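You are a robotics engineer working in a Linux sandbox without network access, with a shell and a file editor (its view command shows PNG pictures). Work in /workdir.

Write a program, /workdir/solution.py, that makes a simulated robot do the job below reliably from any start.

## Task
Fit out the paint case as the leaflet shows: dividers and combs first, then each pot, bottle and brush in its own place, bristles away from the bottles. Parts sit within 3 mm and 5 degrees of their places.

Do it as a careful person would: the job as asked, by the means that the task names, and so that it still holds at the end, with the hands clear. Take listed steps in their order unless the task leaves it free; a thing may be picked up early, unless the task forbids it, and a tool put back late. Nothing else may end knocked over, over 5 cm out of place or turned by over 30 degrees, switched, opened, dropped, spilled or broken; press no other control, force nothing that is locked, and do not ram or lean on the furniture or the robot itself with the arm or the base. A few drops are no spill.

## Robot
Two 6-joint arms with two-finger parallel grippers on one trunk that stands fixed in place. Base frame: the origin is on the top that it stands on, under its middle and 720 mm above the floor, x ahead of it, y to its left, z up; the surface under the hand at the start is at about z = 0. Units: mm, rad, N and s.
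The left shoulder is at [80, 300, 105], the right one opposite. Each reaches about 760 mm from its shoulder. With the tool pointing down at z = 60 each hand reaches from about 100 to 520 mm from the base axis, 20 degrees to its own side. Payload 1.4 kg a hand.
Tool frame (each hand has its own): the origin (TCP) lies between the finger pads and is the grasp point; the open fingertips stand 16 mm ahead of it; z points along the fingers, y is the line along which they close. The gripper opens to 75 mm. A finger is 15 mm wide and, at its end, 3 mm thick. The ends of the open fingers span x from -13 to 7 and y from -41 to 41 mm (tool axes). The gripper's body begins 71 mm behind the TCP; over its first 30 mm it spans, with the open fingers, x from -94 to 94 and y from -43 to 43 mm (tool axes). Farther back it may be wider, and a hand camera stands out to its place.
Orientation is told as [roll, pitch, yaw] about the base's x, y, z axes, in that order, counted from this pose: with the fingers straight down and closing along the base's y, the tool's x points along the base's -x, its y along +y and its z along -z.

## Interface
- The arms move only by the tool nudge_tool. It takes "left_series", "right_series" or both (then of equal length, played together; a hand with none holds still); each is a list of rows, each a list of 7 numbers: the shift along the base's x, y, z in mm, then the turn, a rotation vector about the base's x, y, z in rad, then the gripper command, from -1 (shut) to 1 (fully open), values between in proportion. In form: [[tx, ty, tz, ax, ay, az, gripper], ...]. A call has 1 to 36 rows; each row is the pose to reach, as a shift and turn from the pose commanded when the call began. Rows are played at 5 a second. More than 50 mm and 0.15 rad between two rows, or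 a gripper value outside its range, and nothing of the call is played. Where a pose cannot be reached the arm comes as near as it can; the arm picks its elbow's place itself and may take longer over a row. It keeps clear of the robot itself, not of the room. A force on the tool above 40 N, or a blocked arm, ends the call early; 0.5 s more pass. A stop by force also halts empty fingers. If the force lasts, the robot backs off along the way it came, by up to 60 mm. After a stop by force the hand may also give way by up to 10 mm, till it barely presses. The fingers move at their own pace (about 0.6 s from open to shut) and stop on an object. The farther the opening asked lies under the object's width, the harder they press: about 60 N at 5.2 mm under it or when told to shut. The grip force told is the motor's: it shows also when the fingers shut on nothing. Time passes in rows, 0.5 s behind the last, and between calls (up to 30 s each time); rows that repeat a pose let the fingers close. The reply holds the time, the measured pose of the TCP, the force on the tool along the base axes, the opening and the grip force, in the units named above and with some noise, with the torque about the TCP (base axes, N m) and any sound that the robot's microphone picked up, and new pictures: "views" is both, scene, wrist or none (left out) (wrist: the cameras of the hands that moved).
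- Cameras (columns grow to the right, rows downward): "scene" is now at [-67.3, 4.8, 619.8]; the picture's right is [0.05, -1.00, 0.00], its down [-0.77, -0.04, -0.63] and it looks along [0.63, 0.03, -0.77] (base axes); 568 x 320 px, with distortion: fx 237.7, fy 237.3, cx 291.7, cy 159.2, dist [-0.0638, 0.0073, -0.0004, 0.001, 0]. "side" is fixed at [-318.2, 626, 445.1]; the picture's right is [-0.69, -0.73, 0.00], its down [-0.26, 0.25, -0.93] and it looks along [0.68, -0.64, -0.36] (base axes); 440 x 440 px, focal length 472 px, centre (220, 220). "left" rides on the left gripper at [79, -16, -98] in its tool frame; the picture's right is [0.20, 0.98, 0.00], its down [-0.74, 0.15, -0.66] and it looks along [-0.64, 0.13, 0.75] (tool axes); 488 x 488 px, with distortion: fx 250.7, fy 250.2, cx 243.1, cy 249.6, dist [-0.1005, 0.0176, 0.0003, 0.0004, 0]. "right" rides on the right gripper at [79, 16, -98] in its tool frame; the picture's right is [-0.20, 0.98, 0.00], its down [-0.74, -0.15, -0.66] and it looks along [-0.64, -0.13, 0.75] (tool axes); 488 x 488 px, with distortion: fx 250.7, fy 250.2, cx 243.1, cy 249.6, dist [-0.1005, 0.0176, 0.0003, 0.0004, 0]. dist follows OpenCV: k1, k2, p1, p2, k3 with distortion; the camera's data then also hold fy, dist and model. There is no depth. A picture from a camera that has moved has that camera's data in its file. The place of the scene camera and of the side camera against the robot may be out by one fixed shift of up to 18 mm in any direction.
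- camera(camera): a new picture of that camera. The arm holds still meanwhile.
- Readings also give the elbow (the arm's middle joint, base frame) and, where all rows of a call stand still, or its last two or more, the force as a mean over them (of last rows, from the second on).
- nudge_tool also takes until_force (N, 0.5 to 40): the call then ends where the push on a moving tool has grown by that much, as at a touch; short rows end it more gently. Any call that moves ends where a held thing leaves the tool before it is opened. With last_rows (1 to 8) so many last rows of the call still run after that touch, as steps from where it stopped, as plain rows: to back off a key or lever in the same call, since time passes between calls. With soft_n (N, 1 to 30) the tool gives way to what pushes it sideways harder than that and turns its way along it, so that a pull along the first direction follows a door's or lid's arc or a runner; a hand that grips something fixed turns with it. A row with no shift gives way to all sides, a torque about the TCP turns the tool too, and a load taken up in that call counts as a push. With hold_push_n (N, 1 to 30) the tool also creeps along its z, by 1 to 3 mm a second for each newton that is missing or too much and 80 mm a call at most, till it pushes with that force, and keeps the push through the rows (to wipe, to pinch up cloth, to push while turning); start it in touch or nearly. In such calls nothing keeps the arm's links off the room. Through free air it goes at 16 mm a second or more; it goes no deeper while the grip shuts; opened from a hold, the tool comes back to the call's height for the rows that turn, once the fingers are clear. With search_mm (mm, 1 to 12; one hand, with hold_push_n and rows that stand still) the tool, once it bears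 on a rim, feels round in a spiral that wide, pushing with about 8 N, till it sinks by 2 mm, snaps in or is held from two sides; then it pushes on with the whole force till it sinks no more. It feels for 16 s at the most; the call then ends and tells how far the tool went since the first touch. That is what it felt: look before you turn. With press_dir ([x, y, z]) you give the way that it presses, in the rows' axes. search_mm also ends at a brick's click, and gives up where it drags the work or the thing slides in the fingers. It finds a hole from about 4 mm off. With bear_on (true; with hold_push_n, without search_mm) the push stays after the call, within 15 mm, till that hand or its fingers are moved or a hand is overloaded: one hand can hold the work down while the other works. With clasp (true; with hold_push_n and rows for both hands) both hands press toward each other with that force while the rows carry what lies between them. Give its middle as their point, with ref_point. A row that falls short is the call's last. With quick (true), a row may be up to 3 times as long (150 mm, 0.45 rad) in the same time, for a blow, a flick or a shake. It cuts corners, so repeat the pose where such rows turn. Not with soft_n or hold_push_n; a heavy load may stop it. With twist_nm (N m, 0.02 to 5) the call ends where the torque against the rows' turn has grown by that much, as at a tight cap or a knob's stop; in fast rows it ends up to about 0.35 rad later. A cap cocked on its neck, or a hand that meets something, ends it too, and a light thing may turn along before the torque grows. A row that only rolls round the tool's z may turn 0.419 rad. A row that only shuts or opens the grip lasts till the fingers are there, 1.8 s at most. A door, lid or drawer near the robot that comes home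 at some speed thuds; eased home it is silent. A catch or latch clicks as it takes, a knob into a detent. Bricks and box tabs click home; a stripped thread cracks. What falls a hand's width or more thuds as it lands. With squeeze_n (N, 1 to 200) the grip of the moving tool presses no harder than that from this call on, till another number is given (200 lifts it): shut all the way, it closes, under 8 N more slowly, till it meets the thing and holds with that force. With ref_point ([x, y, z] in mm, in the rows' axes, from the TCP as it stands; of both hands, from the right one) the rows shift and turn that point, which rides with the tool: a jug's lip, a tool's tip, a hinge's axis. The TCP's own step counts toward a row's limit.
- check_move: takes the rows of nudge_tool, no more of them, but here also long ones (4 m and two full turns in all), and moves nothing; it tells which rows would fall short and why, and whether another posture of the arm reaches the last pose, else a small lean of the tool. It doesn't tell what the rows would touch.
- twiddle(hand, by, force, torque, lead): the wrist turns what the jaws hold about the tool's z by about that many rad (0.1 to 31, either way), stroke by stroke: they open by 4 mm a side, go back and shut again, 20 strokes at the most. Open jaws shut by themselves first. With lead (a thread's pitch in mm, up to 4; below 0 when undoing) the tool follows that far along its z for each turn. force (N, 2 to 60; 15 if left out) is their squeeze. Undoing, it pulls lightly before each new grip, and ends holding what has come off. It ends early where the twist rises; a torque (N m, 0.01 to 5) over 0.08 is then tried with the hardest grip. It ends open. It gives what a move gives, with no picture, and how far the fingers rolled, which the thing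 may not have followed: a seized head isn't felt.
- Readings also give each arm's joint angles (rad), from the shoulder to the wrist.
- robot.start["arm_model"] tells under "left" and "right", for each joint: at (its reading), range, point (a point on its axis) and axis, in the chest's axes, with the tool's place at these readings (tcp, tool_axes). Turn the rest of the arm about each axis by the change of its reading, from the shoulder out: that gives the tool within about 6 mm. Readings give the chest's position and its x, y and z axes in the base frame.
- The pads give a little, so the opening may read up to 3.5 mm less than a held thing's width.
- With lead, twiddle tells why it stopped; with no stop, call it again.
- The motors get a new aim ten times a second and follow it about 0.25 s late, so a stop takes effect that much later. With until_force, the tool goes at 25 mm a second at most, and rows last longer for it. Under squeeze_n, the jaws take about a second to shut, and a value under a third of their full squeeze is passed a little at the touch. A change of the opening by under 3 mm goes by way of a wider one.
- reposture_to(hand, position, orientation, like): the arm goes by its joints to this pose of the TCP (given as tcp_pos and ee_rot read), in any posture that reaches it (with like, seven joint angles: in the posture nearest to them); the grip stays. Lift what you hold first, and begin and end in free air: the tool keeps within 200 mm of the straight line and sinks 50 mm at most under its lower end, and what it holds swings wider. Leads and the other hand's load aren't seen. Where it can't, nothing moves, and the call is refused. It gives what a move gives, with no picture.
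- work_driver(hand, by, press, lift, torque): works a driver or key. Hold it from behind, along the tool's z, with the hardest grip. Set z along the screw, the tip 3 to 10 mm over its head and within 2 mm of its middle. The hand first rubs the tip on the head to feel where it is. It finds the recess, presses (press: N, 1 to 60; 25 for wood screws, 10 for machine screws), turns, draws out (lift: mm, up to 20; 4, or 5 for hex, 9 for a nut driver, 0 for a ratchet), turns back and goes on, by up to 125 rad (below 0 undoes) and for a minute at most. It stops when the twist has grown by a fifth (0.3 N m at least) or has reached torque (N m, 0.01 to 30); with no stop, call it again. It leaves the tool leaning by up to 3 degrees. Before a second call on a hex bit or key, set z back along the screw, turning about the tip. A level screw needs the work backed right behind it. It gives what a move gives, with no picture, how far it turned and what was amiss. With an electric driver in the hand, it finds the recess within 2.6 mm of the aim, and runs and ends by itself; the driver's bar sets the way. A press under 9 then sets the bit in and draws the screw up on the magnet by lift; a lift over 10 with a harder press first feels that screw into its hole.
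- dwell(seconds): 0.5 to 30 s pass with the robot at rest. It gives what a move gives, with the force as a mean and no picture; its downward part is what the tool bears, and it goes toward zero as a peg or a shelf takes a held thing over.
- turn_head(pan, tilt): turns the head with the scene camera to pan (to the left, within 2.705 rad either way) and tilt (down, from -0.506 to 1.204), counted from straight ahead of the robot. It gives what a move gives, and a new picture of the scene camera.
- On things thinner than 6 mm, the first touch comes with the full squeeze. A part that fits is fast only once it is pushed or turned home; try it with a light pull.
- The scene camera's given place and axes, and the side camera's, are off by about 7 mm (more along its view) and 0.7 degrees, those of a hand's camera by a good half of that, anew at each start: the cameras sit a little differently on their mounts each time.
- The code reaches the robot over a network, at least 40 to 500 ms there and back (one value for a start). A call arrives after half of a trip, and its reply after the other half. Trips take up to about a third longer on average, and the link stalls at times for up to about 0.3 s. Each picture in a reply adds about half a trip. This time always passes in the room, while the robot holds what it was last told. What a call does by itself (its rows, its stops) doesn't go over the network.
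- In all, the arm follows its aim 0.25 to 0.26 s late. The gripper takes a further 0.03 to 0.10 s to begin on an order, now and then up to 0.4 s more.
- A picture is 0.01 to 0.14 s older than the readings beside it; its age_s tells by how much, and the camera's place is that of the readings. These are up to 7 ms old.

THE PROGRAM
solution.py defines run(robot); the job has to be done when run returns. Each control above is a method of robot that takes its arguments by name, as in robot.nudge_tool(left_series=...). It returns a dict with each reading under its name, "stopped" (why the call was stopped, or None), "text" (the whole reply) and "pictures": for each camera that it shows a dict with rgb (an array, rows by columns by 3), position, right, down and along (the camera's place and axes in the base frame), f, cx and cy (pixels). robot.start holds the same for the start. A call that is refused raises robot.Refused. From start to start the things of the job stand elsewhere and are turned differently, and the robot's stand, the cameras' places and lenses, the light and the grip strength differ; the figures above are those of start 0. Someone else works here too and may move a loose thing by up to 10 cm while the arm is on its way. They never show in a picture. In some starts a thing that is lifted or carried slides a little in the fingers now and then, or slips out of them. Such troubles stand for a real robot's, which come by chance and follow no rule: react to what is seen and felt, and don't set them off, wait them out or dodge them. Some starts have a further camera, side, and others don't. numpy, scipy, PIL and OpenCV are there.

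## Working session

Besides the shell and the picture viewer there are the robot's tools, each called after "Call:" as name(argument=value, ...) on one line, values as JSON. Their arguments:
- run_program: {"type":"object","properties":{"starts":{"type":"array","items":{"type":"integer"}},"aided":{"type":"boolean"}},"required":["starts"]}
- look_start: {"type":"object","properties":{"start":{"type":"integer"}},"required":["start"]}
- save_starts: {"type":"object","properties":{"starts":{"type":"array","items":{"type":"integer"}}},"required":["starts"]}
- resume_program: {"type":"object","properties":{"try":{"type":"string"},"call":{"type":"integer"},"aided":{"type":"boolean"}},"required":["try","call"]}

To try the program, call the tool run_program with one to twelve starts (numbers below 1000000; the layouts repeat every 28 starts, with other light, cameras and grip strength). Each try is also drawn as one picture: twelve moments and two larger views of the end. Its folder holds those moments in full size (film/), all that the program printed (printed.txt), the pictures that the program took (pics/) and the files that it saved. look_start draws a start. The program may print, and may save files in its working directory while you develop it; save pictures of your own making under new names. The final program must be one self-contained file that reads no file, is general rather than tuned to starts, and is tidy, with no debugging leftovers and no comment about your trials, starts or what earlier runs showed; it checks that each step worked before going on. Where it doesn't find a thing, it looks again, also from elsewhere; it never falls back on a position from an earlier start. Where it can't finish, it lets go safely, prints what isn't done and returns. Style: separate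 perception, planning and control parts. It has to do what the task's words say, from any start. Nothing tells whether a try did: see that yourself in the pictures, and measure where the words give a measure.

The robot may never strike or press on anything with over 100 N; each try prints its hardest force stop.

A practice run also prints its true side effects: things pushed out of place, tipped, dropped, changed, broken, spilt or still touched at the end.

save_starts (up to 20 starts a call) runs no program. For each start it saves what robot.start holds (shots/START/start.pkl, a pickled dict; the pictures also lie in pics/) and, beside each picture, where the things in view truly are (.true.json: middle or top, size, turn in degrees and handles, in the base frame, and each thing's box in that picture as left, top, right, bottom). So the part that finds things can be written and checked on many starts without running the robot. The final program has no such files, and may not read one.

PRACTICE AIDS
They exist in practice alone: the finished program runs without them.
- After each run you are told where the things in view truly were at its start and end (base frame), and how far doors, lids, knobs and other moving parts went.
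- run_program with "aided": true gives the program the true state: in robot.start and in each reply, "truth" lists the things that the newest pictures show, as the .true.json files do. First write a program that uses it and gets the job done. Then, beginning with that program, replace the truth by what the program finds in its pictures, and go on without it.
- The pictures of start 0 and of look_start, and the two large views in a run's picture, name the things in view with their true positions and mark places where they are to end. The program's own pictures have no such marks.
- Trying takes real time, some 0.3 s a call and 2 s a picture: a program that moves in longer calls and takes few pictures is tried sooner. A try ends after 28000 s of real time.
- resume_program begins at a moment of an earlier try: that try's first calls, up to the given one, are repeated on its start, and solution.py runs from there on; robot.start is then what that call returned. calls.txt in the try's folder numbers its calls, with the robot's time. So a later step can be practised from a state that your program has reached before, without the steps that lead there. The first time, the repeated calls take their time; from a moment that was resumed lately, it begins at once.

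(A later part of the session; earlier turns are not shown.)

```bash
cd /workdir; cat src/40* src/45*
```

```text
# =============================================================================
# Perception: pictures
# =============================================================================

# Hue (degrees), saturation and brightness ranges, with the table as grey of brightness 1.
COLOURS = {
    "red wood": ((9, 28), (0.15, 0.8), (0.35, 3.0)),
    "pale wood": ((25, 50), (0.18, 0.62), (0.45, 3.0)),
    "wood": ((16, 45), (0.2, 0.7), (0.5, 3.0)),
    "dark wood": ((-8, 34), (0.11, 0.75), (0.12, 0.9)),
    "red": ((-16, 10), (0.28, 1.1), (0.25, 3.0)),
    "orange": ((17, 35), (0.4, 1.1), (0.5, 3.0)),
    "yellow": ((40, 66), (0.32, 1.1), (0.4, 3.0)),
    "green": ((85, 165), (0.18, 1.1), (0.2, 3.0)),
    "blue": ((205, 245), (0.26, 1.1), (0.25, 3.0)),
    "purple": ((258, 305), (0.2, 1.1), (0.25, 3.0)),
    "oil": ((32, 52), (0.33, 1.1), (0.45, 3.0)),
    "brown": ((-8, 34), (0.11, 1.1), (0.08, 0.9)),
    "black": (None, (-0.1, 0.3), (0.01, 0.66)),
    "white": (None, (-0.1, 0.24), (1.22, 9.0)),
    "grey": (None, (-0.1, 0.11), (0.62, 1.3)),
}
TABLE = grid(np.arange(0, 620, 12), np.arange(-700, 850, 12), [0])
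LEVELS = 4
DIRECTIONS = 12


class View:
    """A picture, its camera, and the shapes (shape, pose) that stand in front of what is looked for."""

    def __init__(self, picture, pose, blinds=()):
        self.rgb, self.pose, self.blinds = picture["rgb"], pose, list(blinds)
        self.focal = np.array([picture["f"], picture.get("fy", picture["f"])])
        self.centre = np.array([picture["cx"], picture["cy"]])
        self.distortion = np.array(picture.get("dist", np.zeros(5)), float)
        self.size = np.array(self.rgb.shape[1::-1])
        self.tone = cv2.GaussianBlur(self.rgb.astype(np.float32) + 8, (0, 0), 0.6)
        self.free = np.ones((1, *self.rgb.shape[:2]), np.uint8)
        self.maps = {}

    def cover(self, shape, pose):
        """Rules out the pixels of a shape that is accounted for."""
        for corners in shape.corner_sets:
            pixels = self.project(apply(pose, (corners[:, None] + corners[::3]).reshape(-1, 3) / 2))
            pixels = np.vstack([pixels, self.project(apply(pose, corners))])
            if np.abs(pixels).max() < 1e4:
                outline = cv2.convexHull(np.rint(pixels).astype(np.int32))
                cv2.fillConvexPoly(self.free[0], outline, 0)
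                cv2.polylines(self.free[0], [outline], True, 0, 2)

    @property
    def eye(self):
        return self.pose[:3, 3]

    def project(self, points):
        """Pixels of points; those outside the lens's field land far off the picture."""
        local = (points - self.eye) @ self.pose[:3, :3]
        depth = np.maximum(local[..., 2], 1e-3)
        x, y = local[..., 0] / depth, local[..., 1] / depth
        square = np.minimum(x * x + y * y, 3.5)
        k1, k2, p1, p2 = self.distortion[:4]
        gain = 1 + k1 * square + k2 * square * square
        near = square < 3.5
        bent = np.stack([x * gain + near * (2 * p1 * x * y + p2 * (square + 2 * x * x)),
                         y * gain + near * (2 * p2 * x * y + p1 * (square + 2 * y * y))], -1)
        return np.clip(bent * self.focal + self.centre, -1e4, 1e4)

    def contains(self, pixels, border=3):
        return ((pixels > border) & (pixels < self.size - 1 - border)).all(-1)

    def sees(self, points):
        pixels = self.project(points)
        seen = self.contains(pixels) & (look_up(self.free, pixels) > 0)
        for shape, pose in self.blinds:
            back = inverse(pose)
            seen[seen] = ~shape.hides(apply(back, self.eye), apply(back, points[seen]), 2.0)
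        return seen

    def normals(self, points, directions):
        """Pixels of edge points, the edges' normals there, and their length in pixels per mm."""
        pixels = self.project(points)
        along = (self.project(points + 0.05 * directions) - pixels) / 0.05
        return pixels, unit(along)[..., ::-1] * (1, -1), norm(along)

    def hsv(self):
        """Hue, saturation and brightness, balanced on the table's grey as it is lit around each pixel."""
        if "hsv" not in self.maps:
            smooth = cv2.GaussianBlur(self.rgb.astype(np.float32) + 1, (0, 0), 0.5)
            pixels = self.project(TABLE[self.sees(TABLE)])
            grey = look_up(smooth[None], pixels)
            plain = grey.min(1) > 0.8 * grey.max(1)
            pixels, grey = pixels[plain], grey[plain]
            if len(grey) < 40:
                light = np.float32(125)
            else:
                cast = np.median(grey / grey.mean(1)[:, None], 0)
                light = (lighting(pixels, grey.mean(1), self.size)[..., None] * cast).astype(np.float32)
            self.maps["hsv"] = cv2.split(cv2.cvtColor(smooth / light, cv2.COLOR_RGB2HSV))
        return self.maps["hsv"]

    def colour(self, name, level=0):
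        """How well each pixel has the colour, from 0 to 1; each level halves the sharpness."""
        if (name, level) not in self.maps:
            if level:
                match = cv2.GaussianBlur(self.colour(name, level - 1)[0], (0, 0), 0.9 * 2 ** (level - 1))
            else:
                (hue, saturation, value), (hues, saturations, values) = self.hsv(), COLOURS[name]
                match = within(saturation, saturations, 0.1) * within(np.log(value), np.log(values), 0.25)
                if hues:
                    match *= within((hue + 40) % 360 - 40, hues, 6)
            self.maps[name, level] = match.astype(np.float32)[None]
        return self.maps[name, level]

    def edges(self, level=0):
        """For each direction, how clearly each pixel shows an edge across it, from 0 to 1."""
        if level not in self.maps:
            if level:
                wider = np.ones((2 ** (level - 1) + 1 | 1,) * 2)
                maps = [cv2.blur(cv2.dilate(layer, wider), (2 ** level + 1,) * 2) for layer in self.edges(level - 1)]
            else:
                gx, gy = (cv2.Sobel(np.sqrt(self.tone), -1, *order) * 2 for order in ((1, 0), (0, 1)))
                xx, xy, yy = (gx * gx).mean(2), (gx * gy).mean(2), (gy * gy).mean(2)
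                maps = []
                for c, s in circle(2 * DIRECTIONS)[:DIRECTIONS, :2].astype(np.float32):
                    across = np.maximum(xx * c * c + 2 * xy * c * s + yy * s * s, 0)
                    clear = np.maximum(np.sqrt(across) - 1.5 * np.sqrt(np.maximum(xx + yy - across, 0)) - 0.5, 0)
                    maps.append(cv2.GaussianBlur(clear / (clear + 4), (0, 0), 0.8))
            self.maps[level] = np.array(maps)
        return self.maps[level]


def lighting(pixels, brightness, size):
    """A smooth brightness over the whole picture that fits most of the samples."""
    def terms(at):
        x, y = (2 * at / size - 1).T
        return np.c_[np.ones(len(x)), x, y, x * x, x * y, y * y]

    known, level = terms(pixels), np.log(brightness / np.median(brightness))
    fitted, stiffness = np.zeros(6), np.diag([0, 1, 1, 2, 2, 2])
    for _ in range(8):
        trust = 1 / (1 + ((level - known @ fitted) / 0.15) ** 2) ** 2
        fitted = np.linalg.solve((known.T * trust) @ known + stiffness, (known.T * trust) @ level)
    coarse = terms(grid(*[np.linspace(0, side, 24) for side in size])) @ fitted
    coarse = np.clip(coarse, *np.percentile(known @ fitted, (1, 99))).reshape(24, 24).T
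    return cv2.resize(np.exp(coarse), tuple(size)) * np.median(brightness)


def within(values, span, softness):
    return np.clip(0.5 + np.minimum(values - span[0], span[1] - values) / softness, 0, 1)


def look_up(maps, pixels, layers=0):
    cells = np.clip(np.rint(pixels).astype(int), 0, np.array(maps.shape[2:0:-1]) - 1)
    return maps[layers, cells[..., 1], cells[..., 0]]


def sample(image, pixels):
    """The image at pixels given as rows x columns x 2."""
    return cv2.remap(image, pixels.astype(np.float32), None, cv2.INTER_LINEAR, borderMode=cv2.BORDER_REPLICATE)


def find_edges(image, pixels, normals, reach, rising=False):
    """Offset along each normal of the likeliest edge, and its strength (0 where there is none).

    With rising, only edges that get brighter along the normal count.
    """
    step = 0.5 if reach <= 4 else 1.0
    offsets = np.arange(-reach - 2 * step, reach + 2.1 * step, step)
    line = pixels[:, None] + offsets[:, None] * normals[:, None]
    along = normals[:, None, ::-1] * (1, -1)
    profile = np.mean([sample(image, line + shift * along) for shift in (-1.5, 0, 1.5)], 0)
    slope = (profile[:, 2:] - profile[:, :-2]) * 4 / step / np.sqrt(profile.mean(1, keepdims=True))
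    strength = np.sqrt((slope ** 2).mean(2))
    before, middle, after = strength[:, :-2], strength[:, 1:-1], strength[:, 2:]
    peak = (middle >= before) & (middle > after) & (middle > 1.5)
    if rising:
        peak &= slope[:, 1:-1].sum(2) > 0
    merit = peak * middle / (middle + 5) * np.exp(-0.5 * (offsets[2:-2] / (0.7 * reach)) ** 2)
    best = np.arange(len(pixels)), merit.argmax(1)
    a, b, c, found = before[best], middle[best], after[best], peak[best]
    return offsets[2:-2][best[1]] + found * step * 0.5 * (a - c) / np.minimum(a - 2 * b + c, -1e-6), b * found


# =============================================================================
# Perception: fitting shapes to pictures
# =============================================================================

Sighting = collections.namedtuple("Sighting", "pose edges colour score shown")
NOTHING = Sighting(None, 0.0, 0.0, 0.0, 0.0)


def thinned(count, most):
    return RANDOM.permutation(count)[:most]


def visible_edges(view, shape, pose):
    """The shape's edge points and directions, in its own frame, that the view should show."""
    points, directions = shape.edges(apply(inverse(pose), view.eye))
    placed = apply(pose, points)
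    length = view.normals(placed, directions @ pose[:3, :3].T)[2]
    keep = view.sees(placed) & (length * norm(placed - view.eye) > 0.2 * view.focal[0])
    return points[keep], directions[keep]


class Pattern:
    """What a view should show of a shape near a pose: edges, coloured points, and points just outside."""

    def __init__(self, view, shape, pose, most=120):
        self.view, self.pose, self.pivot = view, pose, shape.middle
        eye = apply(inverse(pose), view.eye)
        points, directions = visible_edges(view, shape, pose)
        beside = unit(np.cross(directions, points - eye)) * max(4, 2.5 * norm(shape.middle - eye) / view.focal[0])
        outside = np.vstack([points + beside, points - beside])
        outside = outside[~shape.hides(eye, 3 * outside - 2 * eye, 1.5) & view.sees(apply(pose, outside))]
        self.outside = outside[thinned(len(outside), most // 2)]
        kept = thinned(len(points), most)
        self.points, self.directions = points[kept], directions[kept]
        facing = {name: own[~shape.hides(eye, own)] for name, own in shape.paint.items()}
        seen = {name: own[view.sees(apply(pose, own))] for name, own in facing.items()}
        total = sum(map(len, seen.values()))
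        self.shown = total / max(1, sum(map(len, facing.values())))
        self.paint = {name: (len(own) / total, own[thinned(len(own), most // 2)])
                      for name, own in seen.items() if len(own)}
        self.enough = len(points) >= 12 and len(outside) > 0

    def score(self, motions, level):
        """Agreement of edges, of colours, and of the table around, for each motion of the shape in its own frame."""
        view = self.view
        turns = (self.pose[:3, :3] @ Rotation.from_rotvec(motions[:, 3:]).as_matrix()).transpose(0, 2, 1)
        origins = apply(self.pose, motions[:, None, :3] + self.pivot)

        def pixels(points):
            return view.project((points - self.pivot) @ turns + origins)

        def share(maps, at, layers=0):
            return (look_up(maps, at, layers) * view.contains(at, 0)).mean(1)

        at = pixels(self.points)
        along = pixels(self.points + 0.1 * self.directions) - at
        layers = np.rint(np.arctan2(-along[..., 0], along[..., 1]) / np.pi * DIRECTIONS).astype(int) % DIRECTIONS
        around, colour = pixels(self.outside), np.zeros(len(motions))
        for name, (weight, points) in self.paint.items():
            maps = view.colour(name, level)
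            colour += weight * (share(maps, pixels(points)) - 0.5 * share(maps, around))
        return share(view.edges(level), at, layers), colour, 0.3 * share(view.colour("grey", level), around)


def search(view, shape, pose, doubt, tint, modes=6):
    """The likeliest few motions (own frame) of a shape whose pose is known to within doubt, best first."""
    pattern = Pattern(view, shape, pose)
    if not pattern.enough:
        return []
    pixels_per_mm = view.focal[0] / np.median(norm(apply(pose, pattern.points) - view.eye))
    lever = np.r_[np.ones(3), np.full(3, 0.6 * shape.radius)]
    blur = (doubt * lever).max() * pixels_per_mm

    def merit(steps, step):
        level = int(np.clip(np.log2(max(step * blur, 1) / 1.5), 0, LEVELS - 1))
        return (1, tint, tint) @ np.array(pattern.score(steps * doubt, level)) - 0.008 * (steps ** 2).sum(1)

    steps = 1.2 * RANDOM.normal(size=(int(np.clip(blur * 80, 200, 1500)), 6))
    steps, best = steps[np.argsort(-merit(steps, 0.3))], []
    while len(steps) and len(best) < modes:
        best.append(steps[0])
        steps = steps[norm((steps - steps[0]) * doubt * lever) * pixels_per_mm > max(0.5 * blur, 3)]
    best, step = np.array(best), 0.45
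    while True:
        stride = np.minimum(step * blur / pixels_per_mm / (doubt * lever), 0.6)
        tries = best[:, None] + stride * RANDOM.normal(size=(len(best), 90, 6)) * np.linspace(0, 1.2, 90)[:, None]
        merits = merit(tries.reshape(-1, 6), step).reshape(len(best), -1)
        order = np.argsort(-merits.max(1))[:max(2, len(best) - 1)]
        best, step = tries[np.arange(len(best)), merits.argmax(1)][order], step * 0.6
        if step * blur < 0.6:
            return best[:2] * doubt


def edge_step(view, placed, directions, reach, basis, rising=False):
    """How edge points move across the picture with a twist in the basis, how far they should, and their weights."""
    pixels, normals, _ = view.normals(placed, directions)
    offsets, strength = find_edges(view.tone, pixels, normals, reach, rising)
    slope = np.stack([((view.project(placed + 0.01 * axis) - pixels) * normals).sum(1) / 0.01
                      for axis in basis[:3, :3].T], 1)
    rates = np.c_[slope, np.cross(apply(inverse(basis), placed), slope)]
    return rates, offsets, strength / (strength + 5) * view.contains(pixels)


def robust_step(rates, offsets, weights, motion, doubt, reach):
    """The change of a motion that fits the edges, with the motion's size held by its doubt."""
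    step = np.zeros(len(motion))
    for scale in (0.7, 0.4, 0.3, 0.3):
        trust = weights / (1 + ((offsets - rates @ step) / max(0.6, reach * scale)) ** 2) ** 2
        step = np.linalg.solve((rates.T * trust) @ rates + np.diag(doubt ** -2.0),
                               (rates.T * trust) @ offsets - motion / doubt ** 2)
    return step


def fit(view, shape, pose, doubt, tint, motion):
    """Draws the shape's edges onto the picture's, beginning with a motion from the pose."""
    for reaches in ((4, 3, 3), (2.5, 2, 2, 1.5)):
        points, directions = visible_edges(view, shape, pose @ twist(motion, shape.middle))
        if len(points) < 12:
            return NOTHING
        for reach in reaches:
            now = pose @ twist(motion, shape.middle)
            basis = frame(apply(now, shape.middle), pose[:3, :3])
            rates, offsets, weights = edge_step(view, apply(now, points), directions @ now[:3, :3].T, reach, basis)
            motion = motion + robust_step(rates, offsets, weights, motion, doubt, reach)
    now = pose @ twist(motion, shape.middle)
    pattern = Pattern(view, shape, now, 400)
    if not pattern.enough:
        return NOTHING
    clear, colour, alone = np.ravel(pattern.score(np.zeros((1, 6)), 0))
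    edges = np.mean((weights > 0) & (np.abs(offsets) < 1))
    score = clear + 0.5 * edges + tint * (colour + alone - 0.7 * (1 - pattern.shown))
    return Sighting(now, edges, colour, score - 0.008 * ((motion / doubt) ** 2).sum(), pattern.shown)


def locate(view, shape, pose, doubt, tint=1.0):
    """The best sighting of a shape near a pose.

    doubt holds the six deviations in the shape's own frame; tint is how much colours count beside edges.
    """
    doubt = np.asarray(doubt, float)
    motions = [np.zeros(6), *search(view, shape, pose, doubt, tint)]
    return best_of([fit(view, shape, pose, doubt, tint, motion) for motion in motions])


def best_of(sightings):
    return max([NOTHING, *sightings], key=lambda sighting: sighting.score)


def hunches(view, shape, height, turns, area, count=16):
    """Poses on the table, within an area ((x0, x1), (y0, y1)), where the shape's colour has its footprint."""
    cell = 4.0
    colour = max(shape.paint, key=lambda name: len(shape.paint[name]))
    painted = shape.paint[colour]
    middle, tall = (painted.min(0) + painted.max(0)) / 2, np.ptp(painted[:, 2])
    xs, ys = (np.arange(*span, cell) for span in area)
    points = grid(xs, ys, [height + middle[2]])
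    pixels, seen = view.project(points).reshape(len(xs), len(ys), 2), view.sees(points).reshape(len(xs), len(ys))
    match = seen * sample(view.colour(colour)[0], pixels)
    grey = np.where(seen, sample(view.colour("grey")[0], pixels), np.float32(0.5))
    smear = 10 + 0.4 * tall
    reach = int((norm(np.ptp(painted[:, :2], axis=0)) / 2 + smear + 14) / cell)
    around = grid(*[np.arange(-reach, reach + 1) * cell] * 2)
    footprint = cKDTree((painted - middle)[:, :2])
    yaws = np.arange(0, np.pi, np.clip(12 / shape.radius, 0.08, 0.3)) if turns <= 2 else np.zeros(1)
    scores = []
    for yaw in yaws:
        beyond = footprint.query(around @ rot(yaw * Z)[:2, :2])[0].reshape(2 * reach + 1, -1)
        inner, outer = (mask / mask.sum() for mask in (beyond < 7, (beyond > smear) & (beyond < smear + 14)))
        filled = cv2.filter2D(match, -1, inner - 0.5 * outer, borderType=cv2.BORDER_CONSTANT)
        scores.append(filled * np.maximum(0.1 + cv2.filter2D(grey, -1, outer - 0.4 * inner), 0.02))
    scores, found = np.array(scores), []
    least = max(0.02, 0.2 * scores.max())
    while len(found) < count and scores.max() > least:
        k, i, j = np.unravel_index(scores.argmax(), scores.shape)
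        found.append((xs[i], ys[j], yaws[k]))
        near = np.hypot(xs[:, None] - xs[i], ys - ys[j]) < max(25, 0.4 * shape.radius)
        scores[np.abs(np.sin(yaws - yaws[k])) < 0.45] *= ~near
    return [planar(x, y, yaw + flip, height) @ planar(*-middle[:2])
            for x, y, yaw in found for flip in ((0, np.pi) if turns == 1 else (0,))]


def hunt(view, shape, height, turns, area):
    """The best sighting of a shape that stands anywhere in an area of the table."""
    doubt = np.array([7, 7, 3, 0.008, 0.008, 0.1 if turns <= 2 else 0.001])

    def promise(pose):
        pattern = Pattern(view, shape, pose, 50)
        if not pattern.enough:
            return 0.0
        return sum(pattern.score(RANDOM.normal(size=(300, 6)) * doubt, 1)).max() + 0.7 * pattern.shown

    poses = sorted(hunches(view, shape, height, turns, area), key=promise, reverse=True)
    return best_of([locate(view, shape, pose, doubt) for pose in poses[:4]])
```

```bash
cd /workdir; cat src/50* src/55*
```

```text
# =============================================================================
# Perception: where a hand and its camera truly are
# =============================================================================

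# The outline of a finger as the hand's camera sees it: (x, y outward from the pad, z).
FINGER_OUTLINE = np.array([[(6.4, 2.4, 15.3), (6.1, 3.65, 10), (6.2, 7.4, -11.6), (6.3, 20.2, -42)],
                           [(-3.9, 0, 15.3), (-10.8, 0, 10), (-25.2, 0, -11.6), (-42.6, 0, -42)]])


def finger_edges(opening):
    """Points and directions of both fingers' outlines, running so that the dark finger is on one side."""
    points, directions = [], []
    for side in (-1, 1):
        outer, inner = (FINGER_OUTLINE + opening / 2 * Y) * (1, side, 1)
        line = np.vstack([outer[::-1], inner])[::-side]
        for a, b in zip(line, line[1:]):
            points.append(spread(a, b, 2.0))
            directions.append(np.tile(unit(b - a), (len(points[-1]), 1)))
    return np.vstack(points), np.vstack(directions)


def fit_mount(pictures, opening, hand):
    """The camera's pose in the tool frame, from the fingers in pictures taken at one opening."""
    nominal = CAMERA_MOUNT[hand]
    view = View(dict(pictures[0], rgb=np.mean([picture["rgb"] for picture in pictures], 0)), nominal)
    points, directions = finger_edges(opening)
    doubt, basis = np.array([4, 4, 5, 0.004, 0.004, 0.004]), frame(nominal[:3, 3])
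    results = []
    for shift in grid((-4, 0, 4), (-4, 0, 4), (-6, 0, 6)):
        motion = np.r_[nominal[:3, :3] @ shift, 0, 0, 0]
        for reach in (9, 6, 4, 3, 2, 2):
            moved = twist(motion, basis[:3, 3])
            rates, offsets, weights = edge_step(view, apply(moved, points), directions @ moved[:3, :3].T,
                                                reach, basis, rising=True)
            motion = motion + robust_step(rates, offsets, 3 * weights, motion, doubt, reach)
        results.append((np.mean(weights * np.exp(-(offsets / 0.7) ** 2)), motion))
    return inverse(twist(max(results, key=lambda result: result[0])[1], basis[:3, 3])) @ nominal


class Calibration:
    """Turns an arm's joint readings into true poses. It is learnt from views of the case."""

    def __init__(self, hand):
        self.hand, self.mount = hand, CAMERA_MOUNT[hand]
        self.base, self.offsets, self.flange = np.eye(4), np.zeros(6), np.eye(4)

    def tool(self, q):
        return self.base @ forward(q + self.offsets, self.hand) @ self.flange

    def joints(self, tool):
        """The readings at which the tool truly has this pose, or None."""
        q = joint_angles(inverse(self.base) @ tool @ inverse(self.flange), self.hand)
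        return None if q is None else q - self.offsets

    def learn(self, sightings, case, doubt):
        """Fits sightings (joints, the case in the camera's frame). Gives the case's pose and the misfits."""
        def misfits(values):
            self.offsets, self.flange = values[:6], twist(values[6:12])
            zeroing = difference(forward(HOME + self.offsets, self.hand), forward(HOME, self.hand))[:3]
            self.base = frame(zeroing + values[12:15])
            moved = case @ planar(*values[15:])
            return np.array([difference(self.tool(q), moved @ inverse(self.mount @ seen)) * (1, 1, 1, 200, 200, 200)
                             for q, seen in sightings])

        doubts = np.r_[[0.01] * 3, [0.04] * 3, [1.0] * 3, [0.007] * 3, [3.0] * 3, doubt]
        fitted = least_squares(lambda values: np.r_[misfits(values * doubts).ravel(), values], np.zeros(18),
                               loss="soft_l1", f_scale=2.0, diff_step=1e-3, max_nfev=25).x * doubts
        return case @ planar(*fitted[15:]), np.abs(misfits(fitted)).max(1)


# =============================================================================
# Perception: what stands where
# =============================================================================

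AREA = ((-20, 620), (-650, 900))
WORKPLACE = 490  # how far it reaches to either side of the case
SAME = np.eye(4)
ANY_BRUSH = brush_shape()


def convincing(sighting):
    """Whether a sighting from a hand's camera can be acted on."""
    return sighting.edges > 0.55 and sighting.score > 1.1 or sighting.edges > 0.67 and sighting.score > 0.8


class World:
    """All that is known of the things."""

    def __init__(self):
        self.case, self.leaflet = Thing("case", CASE), Thing("leaflet", LEAFLET_ROOM)
        self.stand, self.rack = Thing("stand", STAND, 2), Thing("divider rack", RACK, 2)
        self.brush_rack = Thing("brush rack", BRUSH_RACK)
        self.parts, self.decoys = leaflet_parts(), []
        self.area, self.bounds = AREA, [(TRUNK, SAME), (WALL, SAME)]
        self.things = [self.case, self.leaflet, self.rack, self.stand, self.brush_rack, *self.parts]
        for kind, holder, seats in (("long", self.stand, [planar(0, 0, 0, 5)]), ("brush", self.brush_rack, BRUSH_SEATS),
                                    ("short", self.rack, [planar(0, y, 0, 5) for y in RACK_SLOTS])):
            for part, seat in zip(self.of_kind(kind), seats):
                part.holder, part.seat, part.sure = holder, seat, True

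    def of_kind(self, kind):
        return [part for part in self.parts if part.kind == kind]

    def contents(self, holder):
        return [part for part in self.parts if part.holder is holder]

    def assembly(self, thing, without=None):
        """The shape of a thing with all that it holds. The order of the brushes on their rack is left open."""
        members = [(ANY_BRUSH if thing is self.brush_rack else part.shape, part.seat)
                   for part in self.contents(thing) if part is not without]
        return Group([(thing.shape, SAME), *members]) if members else thing.shape

    def solids(self, without=()):
        without = list(without)
        return [(thing.shape, thing.pose) for thing in self.things if thing.known and thing not in without]

    def standing(self):
        return [thing for thing in self.things if thing.holder is None]

    def survey(self, view, close=False):
        """Looks for the things that aren't known, in a picture from the head or a close one from a hand."""
        for shape, pose in () if close else self.decoys:
            view.cover(shape, pose)
        for thing in self.things:
            if thing.known:
                view.cover(LEAFLET if thing is self.leaflet else thing.shape, thing.pose)
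        later = {"bottle": 1, "comb": 2}
        for thing in sorted(self.missing(), key=lambda thing: later.get(thing.kind, 0)):
            if thing is self.leaflet and not self.case.known:
                continue
            if thing is self.leaflet:
                shape = LEAFLET
                sighting = best_of([locate(view, shape, self.case.pose @ planar(135, y), (20, 30, 3, 0.003, 0.02, 0.06))
                                    for y in (0, -60)])
            else:
                shape = self.assembly(thing)
                sighting = hunt(view, shape, thing.rest, thing.turns, self.area)
            if sighting.edges > 0.7 and sighting.score > 1.45 if close else sighting.score > 1.15:
                note("found", thing.name, sighting.pose[:3, 3], sighting.edges, sighting.score)
                self.stand_up(thing, sighting.pose)
                view.cover(shape, sighting.pose)

    def stand_up(self, thing, pose):
        """Notes a thing as standing on the table; of a rack's two turns, the one that faces away from the robot."""
        pose = levelled(pose, thing.rest)
        thing.put(pose @ planar(0, 0, np.pi) if thing is self.rack and pose[0, 0] < 0 else pose)
        if thing is self.case:
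            self.area = AREA[0], about(pose[1, 3], 2 * WORKPLACE)
            self.bounds = [(TRUNK, SAME), (WALL, SAME), (NEXT_DOOR, planar(*pose[:2, 3]))]

    def forget(self, thing):
        """Notes that a thing isn't where it was thought to be."""
        if thing.known and not thing.holder:
            self.decoys.append((self.assembly(thing), thing.pose))
        thing.holder = thing.seat = None

    def sort_brushes(self, view):
        """Tells by their colours where the brushes lie on their rack, and which way round."""
        rack, brushes = self.brush_rack, self.contents(self.brush_rack)
        flip = twist(np.array([0, 0, 0, 0, 0, np.pi]), BRUSH_RACK.middle)
        jitter = RANDOM.normal(size=(100, 6)) * (3, 1, 1, 0, 0, 0.01)

        def merit(brush, seat):
            pattern = Pattern(view, brush.shape, rack.pose @ seat)
            return sum(pattern.score(jitter, 0)).max() if pattern.enough else 0.0

        options = {(brush, k): max(((merit(brush, way), way) for way in (seat, flip @ BRUSH_SEATS[-1 - k])),
                                   key=lambda option: option[0])
                   for brush in brushes for k, seat in enumerate(BRUSH_SEATS)}
        order = max(itertools.permutations(range(len(BRUSH_SEATS)), len(brushes)),
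                    key=lambda slots: sum(options[pair][0] for pair in zip(brushes, slots)))
        for pair in zip(brushes, order):
            pair[0].seat = options[pair][1]
        note("brushes", order, np.array([[options[b, y][0] for y in range(4)] for b in brushes]).ravel(), [b.seat[0, 0] for b in brushes])

    def free_places(self, part):
        taken = [other.place for other in self.contents(self.case) if other is not part]
        return [place for place in part.places if all(norm((place - other)[:3, 3]) > 1 for other in taken)]

    def missing(self):
        return [thing for thing in self.standing() if not thing.known]

    def correct(self, case):
        """Moves all that stands on the table along with a better pose of the case."""
        change = case @ inverse(self.case.pose)
        change = frame(apply(change, self.case.pose[:3, 3]) - self.case.pose[:3, 3])
        for thing in self.standing():
            if thing.known:
                thing.put(change @ thing.pose)
        self.case.put(case)
```

```bash
cd /workdir; cat src/60*
```

```text
# =============================================================================
# Planning: room to move
# =============================================================================

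AMPLE = 40.0
FINGER_BULK = {side: shape.cloud(6) for side, shape in FINGERS.items()}
PALM_BULK = PALM.cloud(18)
TUCKED = np.array([0, 0.05, 1.55, 1.4, np.pi / 2, 0])
PARKED = np.array([-2.2, 0.5, 1.15, 1.4, np.pi / 2, 0])


class Room:
    """Tells how far an arm, with its load, keeps from everything else while the other arm is parked."""

    def __init__(self, world, arm, opening, load=None, seat=None, without=()):
        self.arm = arm
        other = arm.other
        solids = [*world.solids([load, *without]), *world.bounds, (SHOULDER[arm.hand], SAME),
                  (SHOULDER_ROOM[other.hand], SAME), (arm_shape(PARKED, other.hand), SAME)]
        self.solids = [(shape, inverse(pose), apply(pose, shape.middle), shape is SHOULDER[arm.hand])
                       for shape, pose in solids]
        camera = CAMERA_MOUNT[arm.hand][:3, 3]
        bracket = np.linspace(camera + (3, 0, -3), (0, 0, -110), 4)
        plain = [points + side * opening / 2 * Y for side, points in FINGER_BULK.items()] + [PALM_BULK]
        if load:
            plain.append(apply(seat, load.bulk))
        self.points = np.vstack([bracket, *plain])
        self.radii = np.r_[[20.0] * len(bracket), np.zeros(len(self.points) - len(bracket))]

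    def at(self, q):
        joints = chain(q, self.arm.hand)[1]
        links = np.vstack([np.linspace(joints[2], joints[3], 5), joints[4]])
        points = np.vstack([apply(self.arm.calibration.tool(q), self.points), links])
        radii = np.r_[self.radii, [42.0] * len(links)]
        least = min(AMPLE, (points[:, 2] - radii).min())
        for shape, back, middle, own in self.solids:
            near = norm(points - middle) - radii < shape.radius + least
            near[-len(links):] &= not own
            if near.any():
                least = min(least, (shape.distance(apply(back, points[near])) - radii[near]).min())
        return least

    def along(self, postures):
        return min(self.at(q) for q in postures)

    def from_body(self, q):
        """How far the hand keeps from the trunk, the shoulders and its own upper arm."""
        tool, joints = chain(q, self.arm.hand)
        points = apply(tool, self.points)
        gaps = [shape.distance(points) for shape in (TRUNK, *SHOULDER.values())]
        gaps.append(cKDTree(np.linspace(joints[1], joints[2], 12)).query(points)[0] - 35)
        return (np.min(gaps, 0) - self.radii).min()


def steps_between(a, b, hand, shift, turn):
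    """Postures from a (left out) to b, no farther apart at the tool than shift and turn."""
    poses = [forward(q, hand) for q in np.linspace(a, b, 7)]
    motions = np.array([difference(*pair) for pair in zip(poses, poses[1:])])
    turning = max(6 * norm(motions[:, 3:]).max(), np.abs(b - a).max())
    count = int(max(6 * norm(motions[:, :3]).max() / shift, turning / turn)) + 1
    return list(np.linspace(a, b, count + 1)[1:])


def plan_route(room, goal):
    """Postures that lead from where the arm is to the goal: the shortest way that is clear, or else None."""
    start, hand, shoulder = room.arm.q, room.arm.hand, np.eye(6)[1]
    routes = [[start, goal]]
    for lift in (0.12, 0.25, 0.4):
        routes.append([start, start - lift * shoulder, goal - lift * shoulder, goal])
    for lift in (0.12, 0.25, 0.4):
        tucks = [np.r_[q[0], TUCKED[1:]] - lift * shoulder for q in (start, goal)]
        routes.append([start, start - lift * shoulder, *tucks, goal - lift * shoulder, goal])
    ends = np.array([room.at(start), room.at(goal)])
    end_points = np.array([forward(q, hand)[:3, 3] for q in (start, goal)])
    shortfalls = []
    for route in routes:
        postures = [q for a, b in zip(route, route[1:]) for q in steps_between(a, b, hand, 20, 0.08)]
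        wanted = [min(25, (ends + 0.15 * norm(end_points - forward(q, hand)[:3, 3])).min() - 2) for q in postures]
        shortfalls.append(max(want - room.at(q) for want, q in zip(wanted, postures)))
        if shortfalls[-1] <= 0:
            break
    return routes[int(np.argmin(shortfalls))][1:] if min(shortfalls) < 12 else None


# =============================================================================
# Planning: viewpoints, grips and stances
# =============================================================================

LEANS = (0.15, 0.0, 0.3, 0.45, 0.6, 0.75, 0.9, -0.2, -0.4)
LOOK_BACK = 60.0
HOVER = 30.0
FINGER_GAP = 7.0
LIFT = 25.0
RELAY_COST = 3.0
Transfer = collections.namedtuple("Transfer", "cost arm grip source target relay")
NO_TRANSFER = Transfer(np.inf, None, None, None, None, False)


def strain(q):
    """How awkward a posture is; infinite where it is out of reach."""
    margin = joint_margin(q)
    if margin < 0.06:
        return np.inf
    spare = (UPPER_ARM + FOREARM) * (1 - np.cos((q[2] - ELBOW_BEND) / 2))  # how much farther the arm could stretch
    if spare < 6:
        return np.inf
    return (10 * max(0.0, 0.3 - margin) ** 2 + (max(0.0, 40 - spare) / 25) ** 2
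            + 0.1 * abs(q[5]) + 0.2 * abs(q[4] - np.pi / 2) + 2 * max(0.0, q[0] - 1.2))


def backed_off(tool, distance):
    return tool @ frame(-distance * Z)


def viewpoints(world, arm, points, count, distance):
    """Differing postures, well clear of everything, in which the hand's camera sees the points from about so far."""
    room, mount = Room(world, arm, FULL_OPENING), arm.calibration.mount
    base, middle = arm.base * (1, 1, 0), points.mean(0)
    azimuth, span = np.arctan2(*(middle - base)[1::-1]), norm(middle - base)
    gripper, found = gripper_shape(FULL_OPENING), []
    for _ in range(900):
        radius = np.clip(span + RANDOM.uniform(-170, 30), 230, 520)
        position = base + radius * circle(1, azimuth + RANDOM.normal() * 0.2)[0] + RANDOM.uniform(125, 230) * Z
        tool = hand_pose(position, np.arctan2(*(middle - position)[1::-1]) + RANDOM.normal() * 0.5,
                         RANDOM.uniform(-0.1, 0.7), RANDOM.normal() * 0.2)
        q = arm.calibration.joints(tool)
        if joint_margin(q) > 0.12:
            local = apply(inverse(tool @ mount), points)
            seen = (np.abs(local[:, :2]) < 0.9 * local[:, 2:]).all(1)
            seen &= ~gripper.hides(mount[:3, 3], apply(inverse(tool), points), 3.0)
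            found.append((seen.mean() * min(1.0, distance / norm(local).mean()), q))
    chosen = []
    while found and len(chosen) < count:
        merits = [merit * min([0.7] + [norm(q - other) for other in chosen]) for merit, q in found]
        q = found.pop(int(np.argmax(merits)))[1]
        if room.at(q) > 30:
            chosen.append(q)
    return chosen


def grips_of(part):
    """The ways to grip a part: their costs, and the tool's pose in the part's frame."""
    return [(cost + 2 * (lean - LEANS[0]) ** 2, hand_pose(point, yaw, lean))
            for point, cost in part.grips.items() for yaw in (0, np.pi)[:2 - part.round] for lean in LEANS]


def best_stance(room, courses, grip):
    """The cost and the first pose of the best of a part's courses. It is gripped or let go at that pose."""
    arm, rated = room.arm, []
    for course in courses:
        tools = [pose @ grip for pose in course]
        if strain(arm.calibration.joints(tools[0])) < np.inf:
            postures = [arm.calibration.joints(tool) for tool in (backed_off(tools[0], LOOK_BACK), *tools)]
            cost = max(map(strain, postures))
            if cost < np.inf:
                cost += sum(max(0.0, 1.5 - 3 * norm(postures[:2] - snag).min()) for snag in arm.snags)
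                rated.append((cost, course[0], postures))
    best = (np.inf, None)
    for cost, pose, postures in sorted(rated, key=lambda row: row[0]):
        if cost >= best[0]:
            break
        clear = room.along([*postures, *np.linspace(postures[0], postures[1], 5)[2:4]])
        if clear >= 0.2:
            cost += 0.04 * max(0.0, 8 - clear) ** 2 + 0.03 * max(0.0, 50 - min(map(room.from_body, postures[:2])))
            best = min(best, (cost, pose), key=lambda row: row[0])
    return best


class MovePlanner:
    """Chooses the arm, the grip and the stances that bring a part to its place, or to a spot on the way."""

    def __init__(self, world, arms, part):
        self.world, self.part, case = world, part, world.case.pose
        self.rooms = {arm: Room(world, arm, part.width + 2 * FINGER_GAP, without=[part]) for arm in arms}
        self.ways = sorted(((cost, arm, grip) for arm in arms for cost, grip in grips_of(part)), key=lambda way: way[0])
        self.entries = {arm: [case @ [place, way_in(part, place, side_of(arm, case @ place))[0].poses[0], over(part, place)]
                              for place in turned(part, [part.place])] for arm in arms}

    def standing(self, arm, grip, pose):
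        return best_stance(self.rooms[arm], [(own, raised(own, LIFT)) for own in turned(self.part, [pose])], grip)

    def fitting(self, arm, grip):
        return best_stance(self.rooms[arm], self.entries[arm], grip)

    def direct(self):
        best = NO_TRANSFER
        for cost, arm, grip in self.ways:
            taking, source = self.standing(arm, grip, self.part.pose) if cost < best.cost else (np.inf, None)
            if cost + taking < best.cost:
                leaving, target = self.fitting(arm, grip)
                if cost + taking + leaving < best.cost:
                    best = Transfer(cost + taking + leaving, arm, grip, source, target, False)
        return best

    def relay(self):
        """A transfer to a free spot on the table from which the part can be fitted."""
        part = self.part
        ways = [way for way in self.ways if apply(way[2], FINGER_BULK[1])[:, 2].min() + part.rest > 0.3]

        def fittest(stance):
            rated = [(cost + own, arm, grip, pose) for cost, arm, grip in ways for own, pose in [stance(arm, grip)]]
            return sorted((way for way in rated if way[0] < np.inf), key=lambda way: way[0])[:5]

        def rough(spot, cost, arm, grip, _):
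            facing = planar(*spot[:2, 3], np.arctan2(*(spot[:3, 3] - arm.base)[1::-1])) if part.round else spot
            return cost + min(strain(arm.calibration.joints(raised(facing @ turn @ grip, 50))) for turn in turns)

        givers, takers = fittest(lambda arm, grip: self.standing(arm, grip, part.pose)), fittest(self.fitting)
        if not givers or not takers:
            return NO_TRANSFER
        turns = part.symmetries[:2 if part.turns == 2 else 1]
        spots = sorted(free_spots(self.world, part, 150),
                       key=lambda spot: sum(min(rough(spot, *way) for way in group) for group in (givers, takers)))
        best = NO_TRANSFER
        for spot in spots[:6]:
            onward = min(cost + self.standing(arm, grip, spot)[0] for cost, arm, grip, _ in takers)
            for cost, arm, grip, source in givers:
                leaving, target = self.standing(arm, grip, spot) if cost + onward < best.cost else (np.inf, None)
                if cost + leaving + onward < best.cost:
                    best = Transfer(cost + leaving + onward, arm, grip, source, target, True)
        return best

    def best(self):
        direct = self.direct()
        relay = NO_TRANSFER if direct.cost < RELAY_COST + 1 else self.relay()
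        return relay if relay.cost + RELAY_COST < direct.cost else direct


def plan_setting_down(world, part):
    """A free spot on the table, near the hand, where the held part can be stood; or else None."""
    planner = MovePlanner(world, [part.holder], part)
    spots = sorted(free_spots(world, part, 150), key=lambda spot: norm(difference(part.pose, spot)[:2]))
    stances = [planner.standing(part.holder, part.grip, spot) for spot in spots[:60]]
    return min([(np.inf, None), *stances], key=lambda stance: stance[0])[1]


def free_spots(world, part, count):
    """Poses on the table in which the part would stand well clear of all else."""
    solids = [(shape, inverse(pose)) for shape, pose in [*world.solids([part]), *world.bounds]]
    right, left = np.clip((-330, 480), *about(world.case.pose[1, 3], 2 * (WORKPLACE - 130 - part.shape.radius)))
    spots = []
    for x, y, yaw in RANDOM.uniform((120, right, -np.pi), (500, left, np.pi), (8 * count, 3)):
        pose = planar(x, y, yaw, part.rest)
        bulk = apply(pose, part.bulk[::max(1, len(part.bulk) // 30)])
        if len(spots) < count and all(shape.distance(apply(back, bulk)).min() > 35 for shape, back in solids):
            spots.append(pose)
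    return spots


def turned(thing, poses):
    return [pose @ symmetry for pose in poses for symmetry in thing.symmetries]


# =============================================================================
# Planning: the way into a place
# =============================================================================

# A step leads a part through poses in the case. It has worked once the part's point at mark is no more than
# slack too high. Until then it is begun anew, moved aside by each of the shifts.
Step = collections.namedtuple("Step", "poses mark slack shifts")


def side_of(arm, pose):
    return 1 if arm.base[1] > pose[1, 3] else -1


def over(part, place):
    return raised(place, part.mouth - place[2, 3] + HOVER)


def way_in(part, place, side):
    """The steps that lead a part well into its place; the first is in free air.

    A tight part goes in tipped, so that one edge finds the slot and the slope draws the rest after it.
    It is tipped towards the arm, whose side of the place is given. A soft arm that bears on something
    drifts outward, so the outer corner leads.
    """
    axes = levelled(place, 0) if part.kind == "bottle" else planar(*place[:2, 3])
    corner = {"long": (-2.5, 139 * side, 0), "short": (33.5, 2.5 * side, 0), "comb": (48, 6 * side, 0),
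              "bottle": (16, 0, 0)}.get(part.kind, (0, 0, 0))
    foot = raised(axes, place[2, 3])

    def about_corner(motion):
        return foot @ twist(np.array(motion, float), corner) @ inverse(foot)

    def at(height, x=0.0, y=0.0, tip_x=0.0, tip_y=0.0, yaw=0.0):
        """The corner so high above the mouth and so far aside; tips lower the +x end and the arm's side."""
        return about_corner((x, side * y, part.mouth + height - place[2, 3], -side * tip_y, tip_x, side * yaw)) @ place

    def step(*poses, mark=corner, slack=3.0, shifts=()):
        return Step(poses, apply(inverse(place) @ foot, mark), slack, shifts)

    def either_way(*motions):
        return [about_corner(size * sign * np.array(motion)) for size in (2, 4) for motion in motions for sign in (1, -1)]

    along_x, along_y = (1, 0, 0, 0, 0, 0), (0, 1, 0, 0, 0, 0)
    if part.kind == "long":
        far = (-2.5, -139 * side, 0)
        inward = [about_corner((x, -side * y, 0, 0, 0, 0)) for x, y in ((0, 2), (2, 1), (-2, 1), (4, 3), (-4, 3))]
        return [step(at(3, 1.2, -2.2, -0.2, 0.045)),
                step(at(-6, 1.2, -2.2, -0.2, 0.045), slack=3.5, shifts=inward),
                step(at(-5, 0, 1.5, -0.16, 0.025), at(-5, 0, 1.5, -0.16, -0.01, 0.005), at(-8, 0, 1, -0.06, -0.01),
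                     mark=far, slack=6, shifts=[about_corner((0, 2 * side, 0, 0, 0, 0)), *either_way((0, 0, 0, 0, 0, 0.004))]),
                step(at(-16), mark=far, slack=6)]
    if part.kind == "short":
        return [step(at(3, -2.2, -1.2, 0, 0.18)),
                step(at(-7.5, -2.2, -1.2, 0, 0.14), slack=4.2, shifts=either_way(along_y, along_x)),
                step(at(-10, -1), at(-14, 1.5), at(-24, 1), slack=4, shifts=either_way(along_x))]
    if part.kind == "comb":
        return [step(at(3, -2.5, -1.2, 0.045, 0.12)),
                step(at(-6.5, -2.5, -1.2, 0.045, 0.12), slack=4, shifts=either_way(along_y, along_x)),
                step(at(-6.5, 2, 0, 0.045, 0.06), at(-8.5, 1.5), mark=(-48, 0, 0), slack=5,
                     shifts=either_way(along_x, (0, 0, 0, 0, 0, 0.01)))]
    if part.kind == "bottle":
        return [step(at(3, -1.5, 0, 0.1)),
                step(at(-3, -1.5, 0, 0.1), at(-11, 0.5, 0, 0.06), slack=5, shifts=either_way(along_x, along_y))]
    if part.kind == "pot":
        return [step(at(4)), step(at(-11), slack=5, shifts=either_way(along_y, along_x))]
    return [step(at(4)), step(at(-6), slack=5.5, shifts=either_way(along_x))]
```

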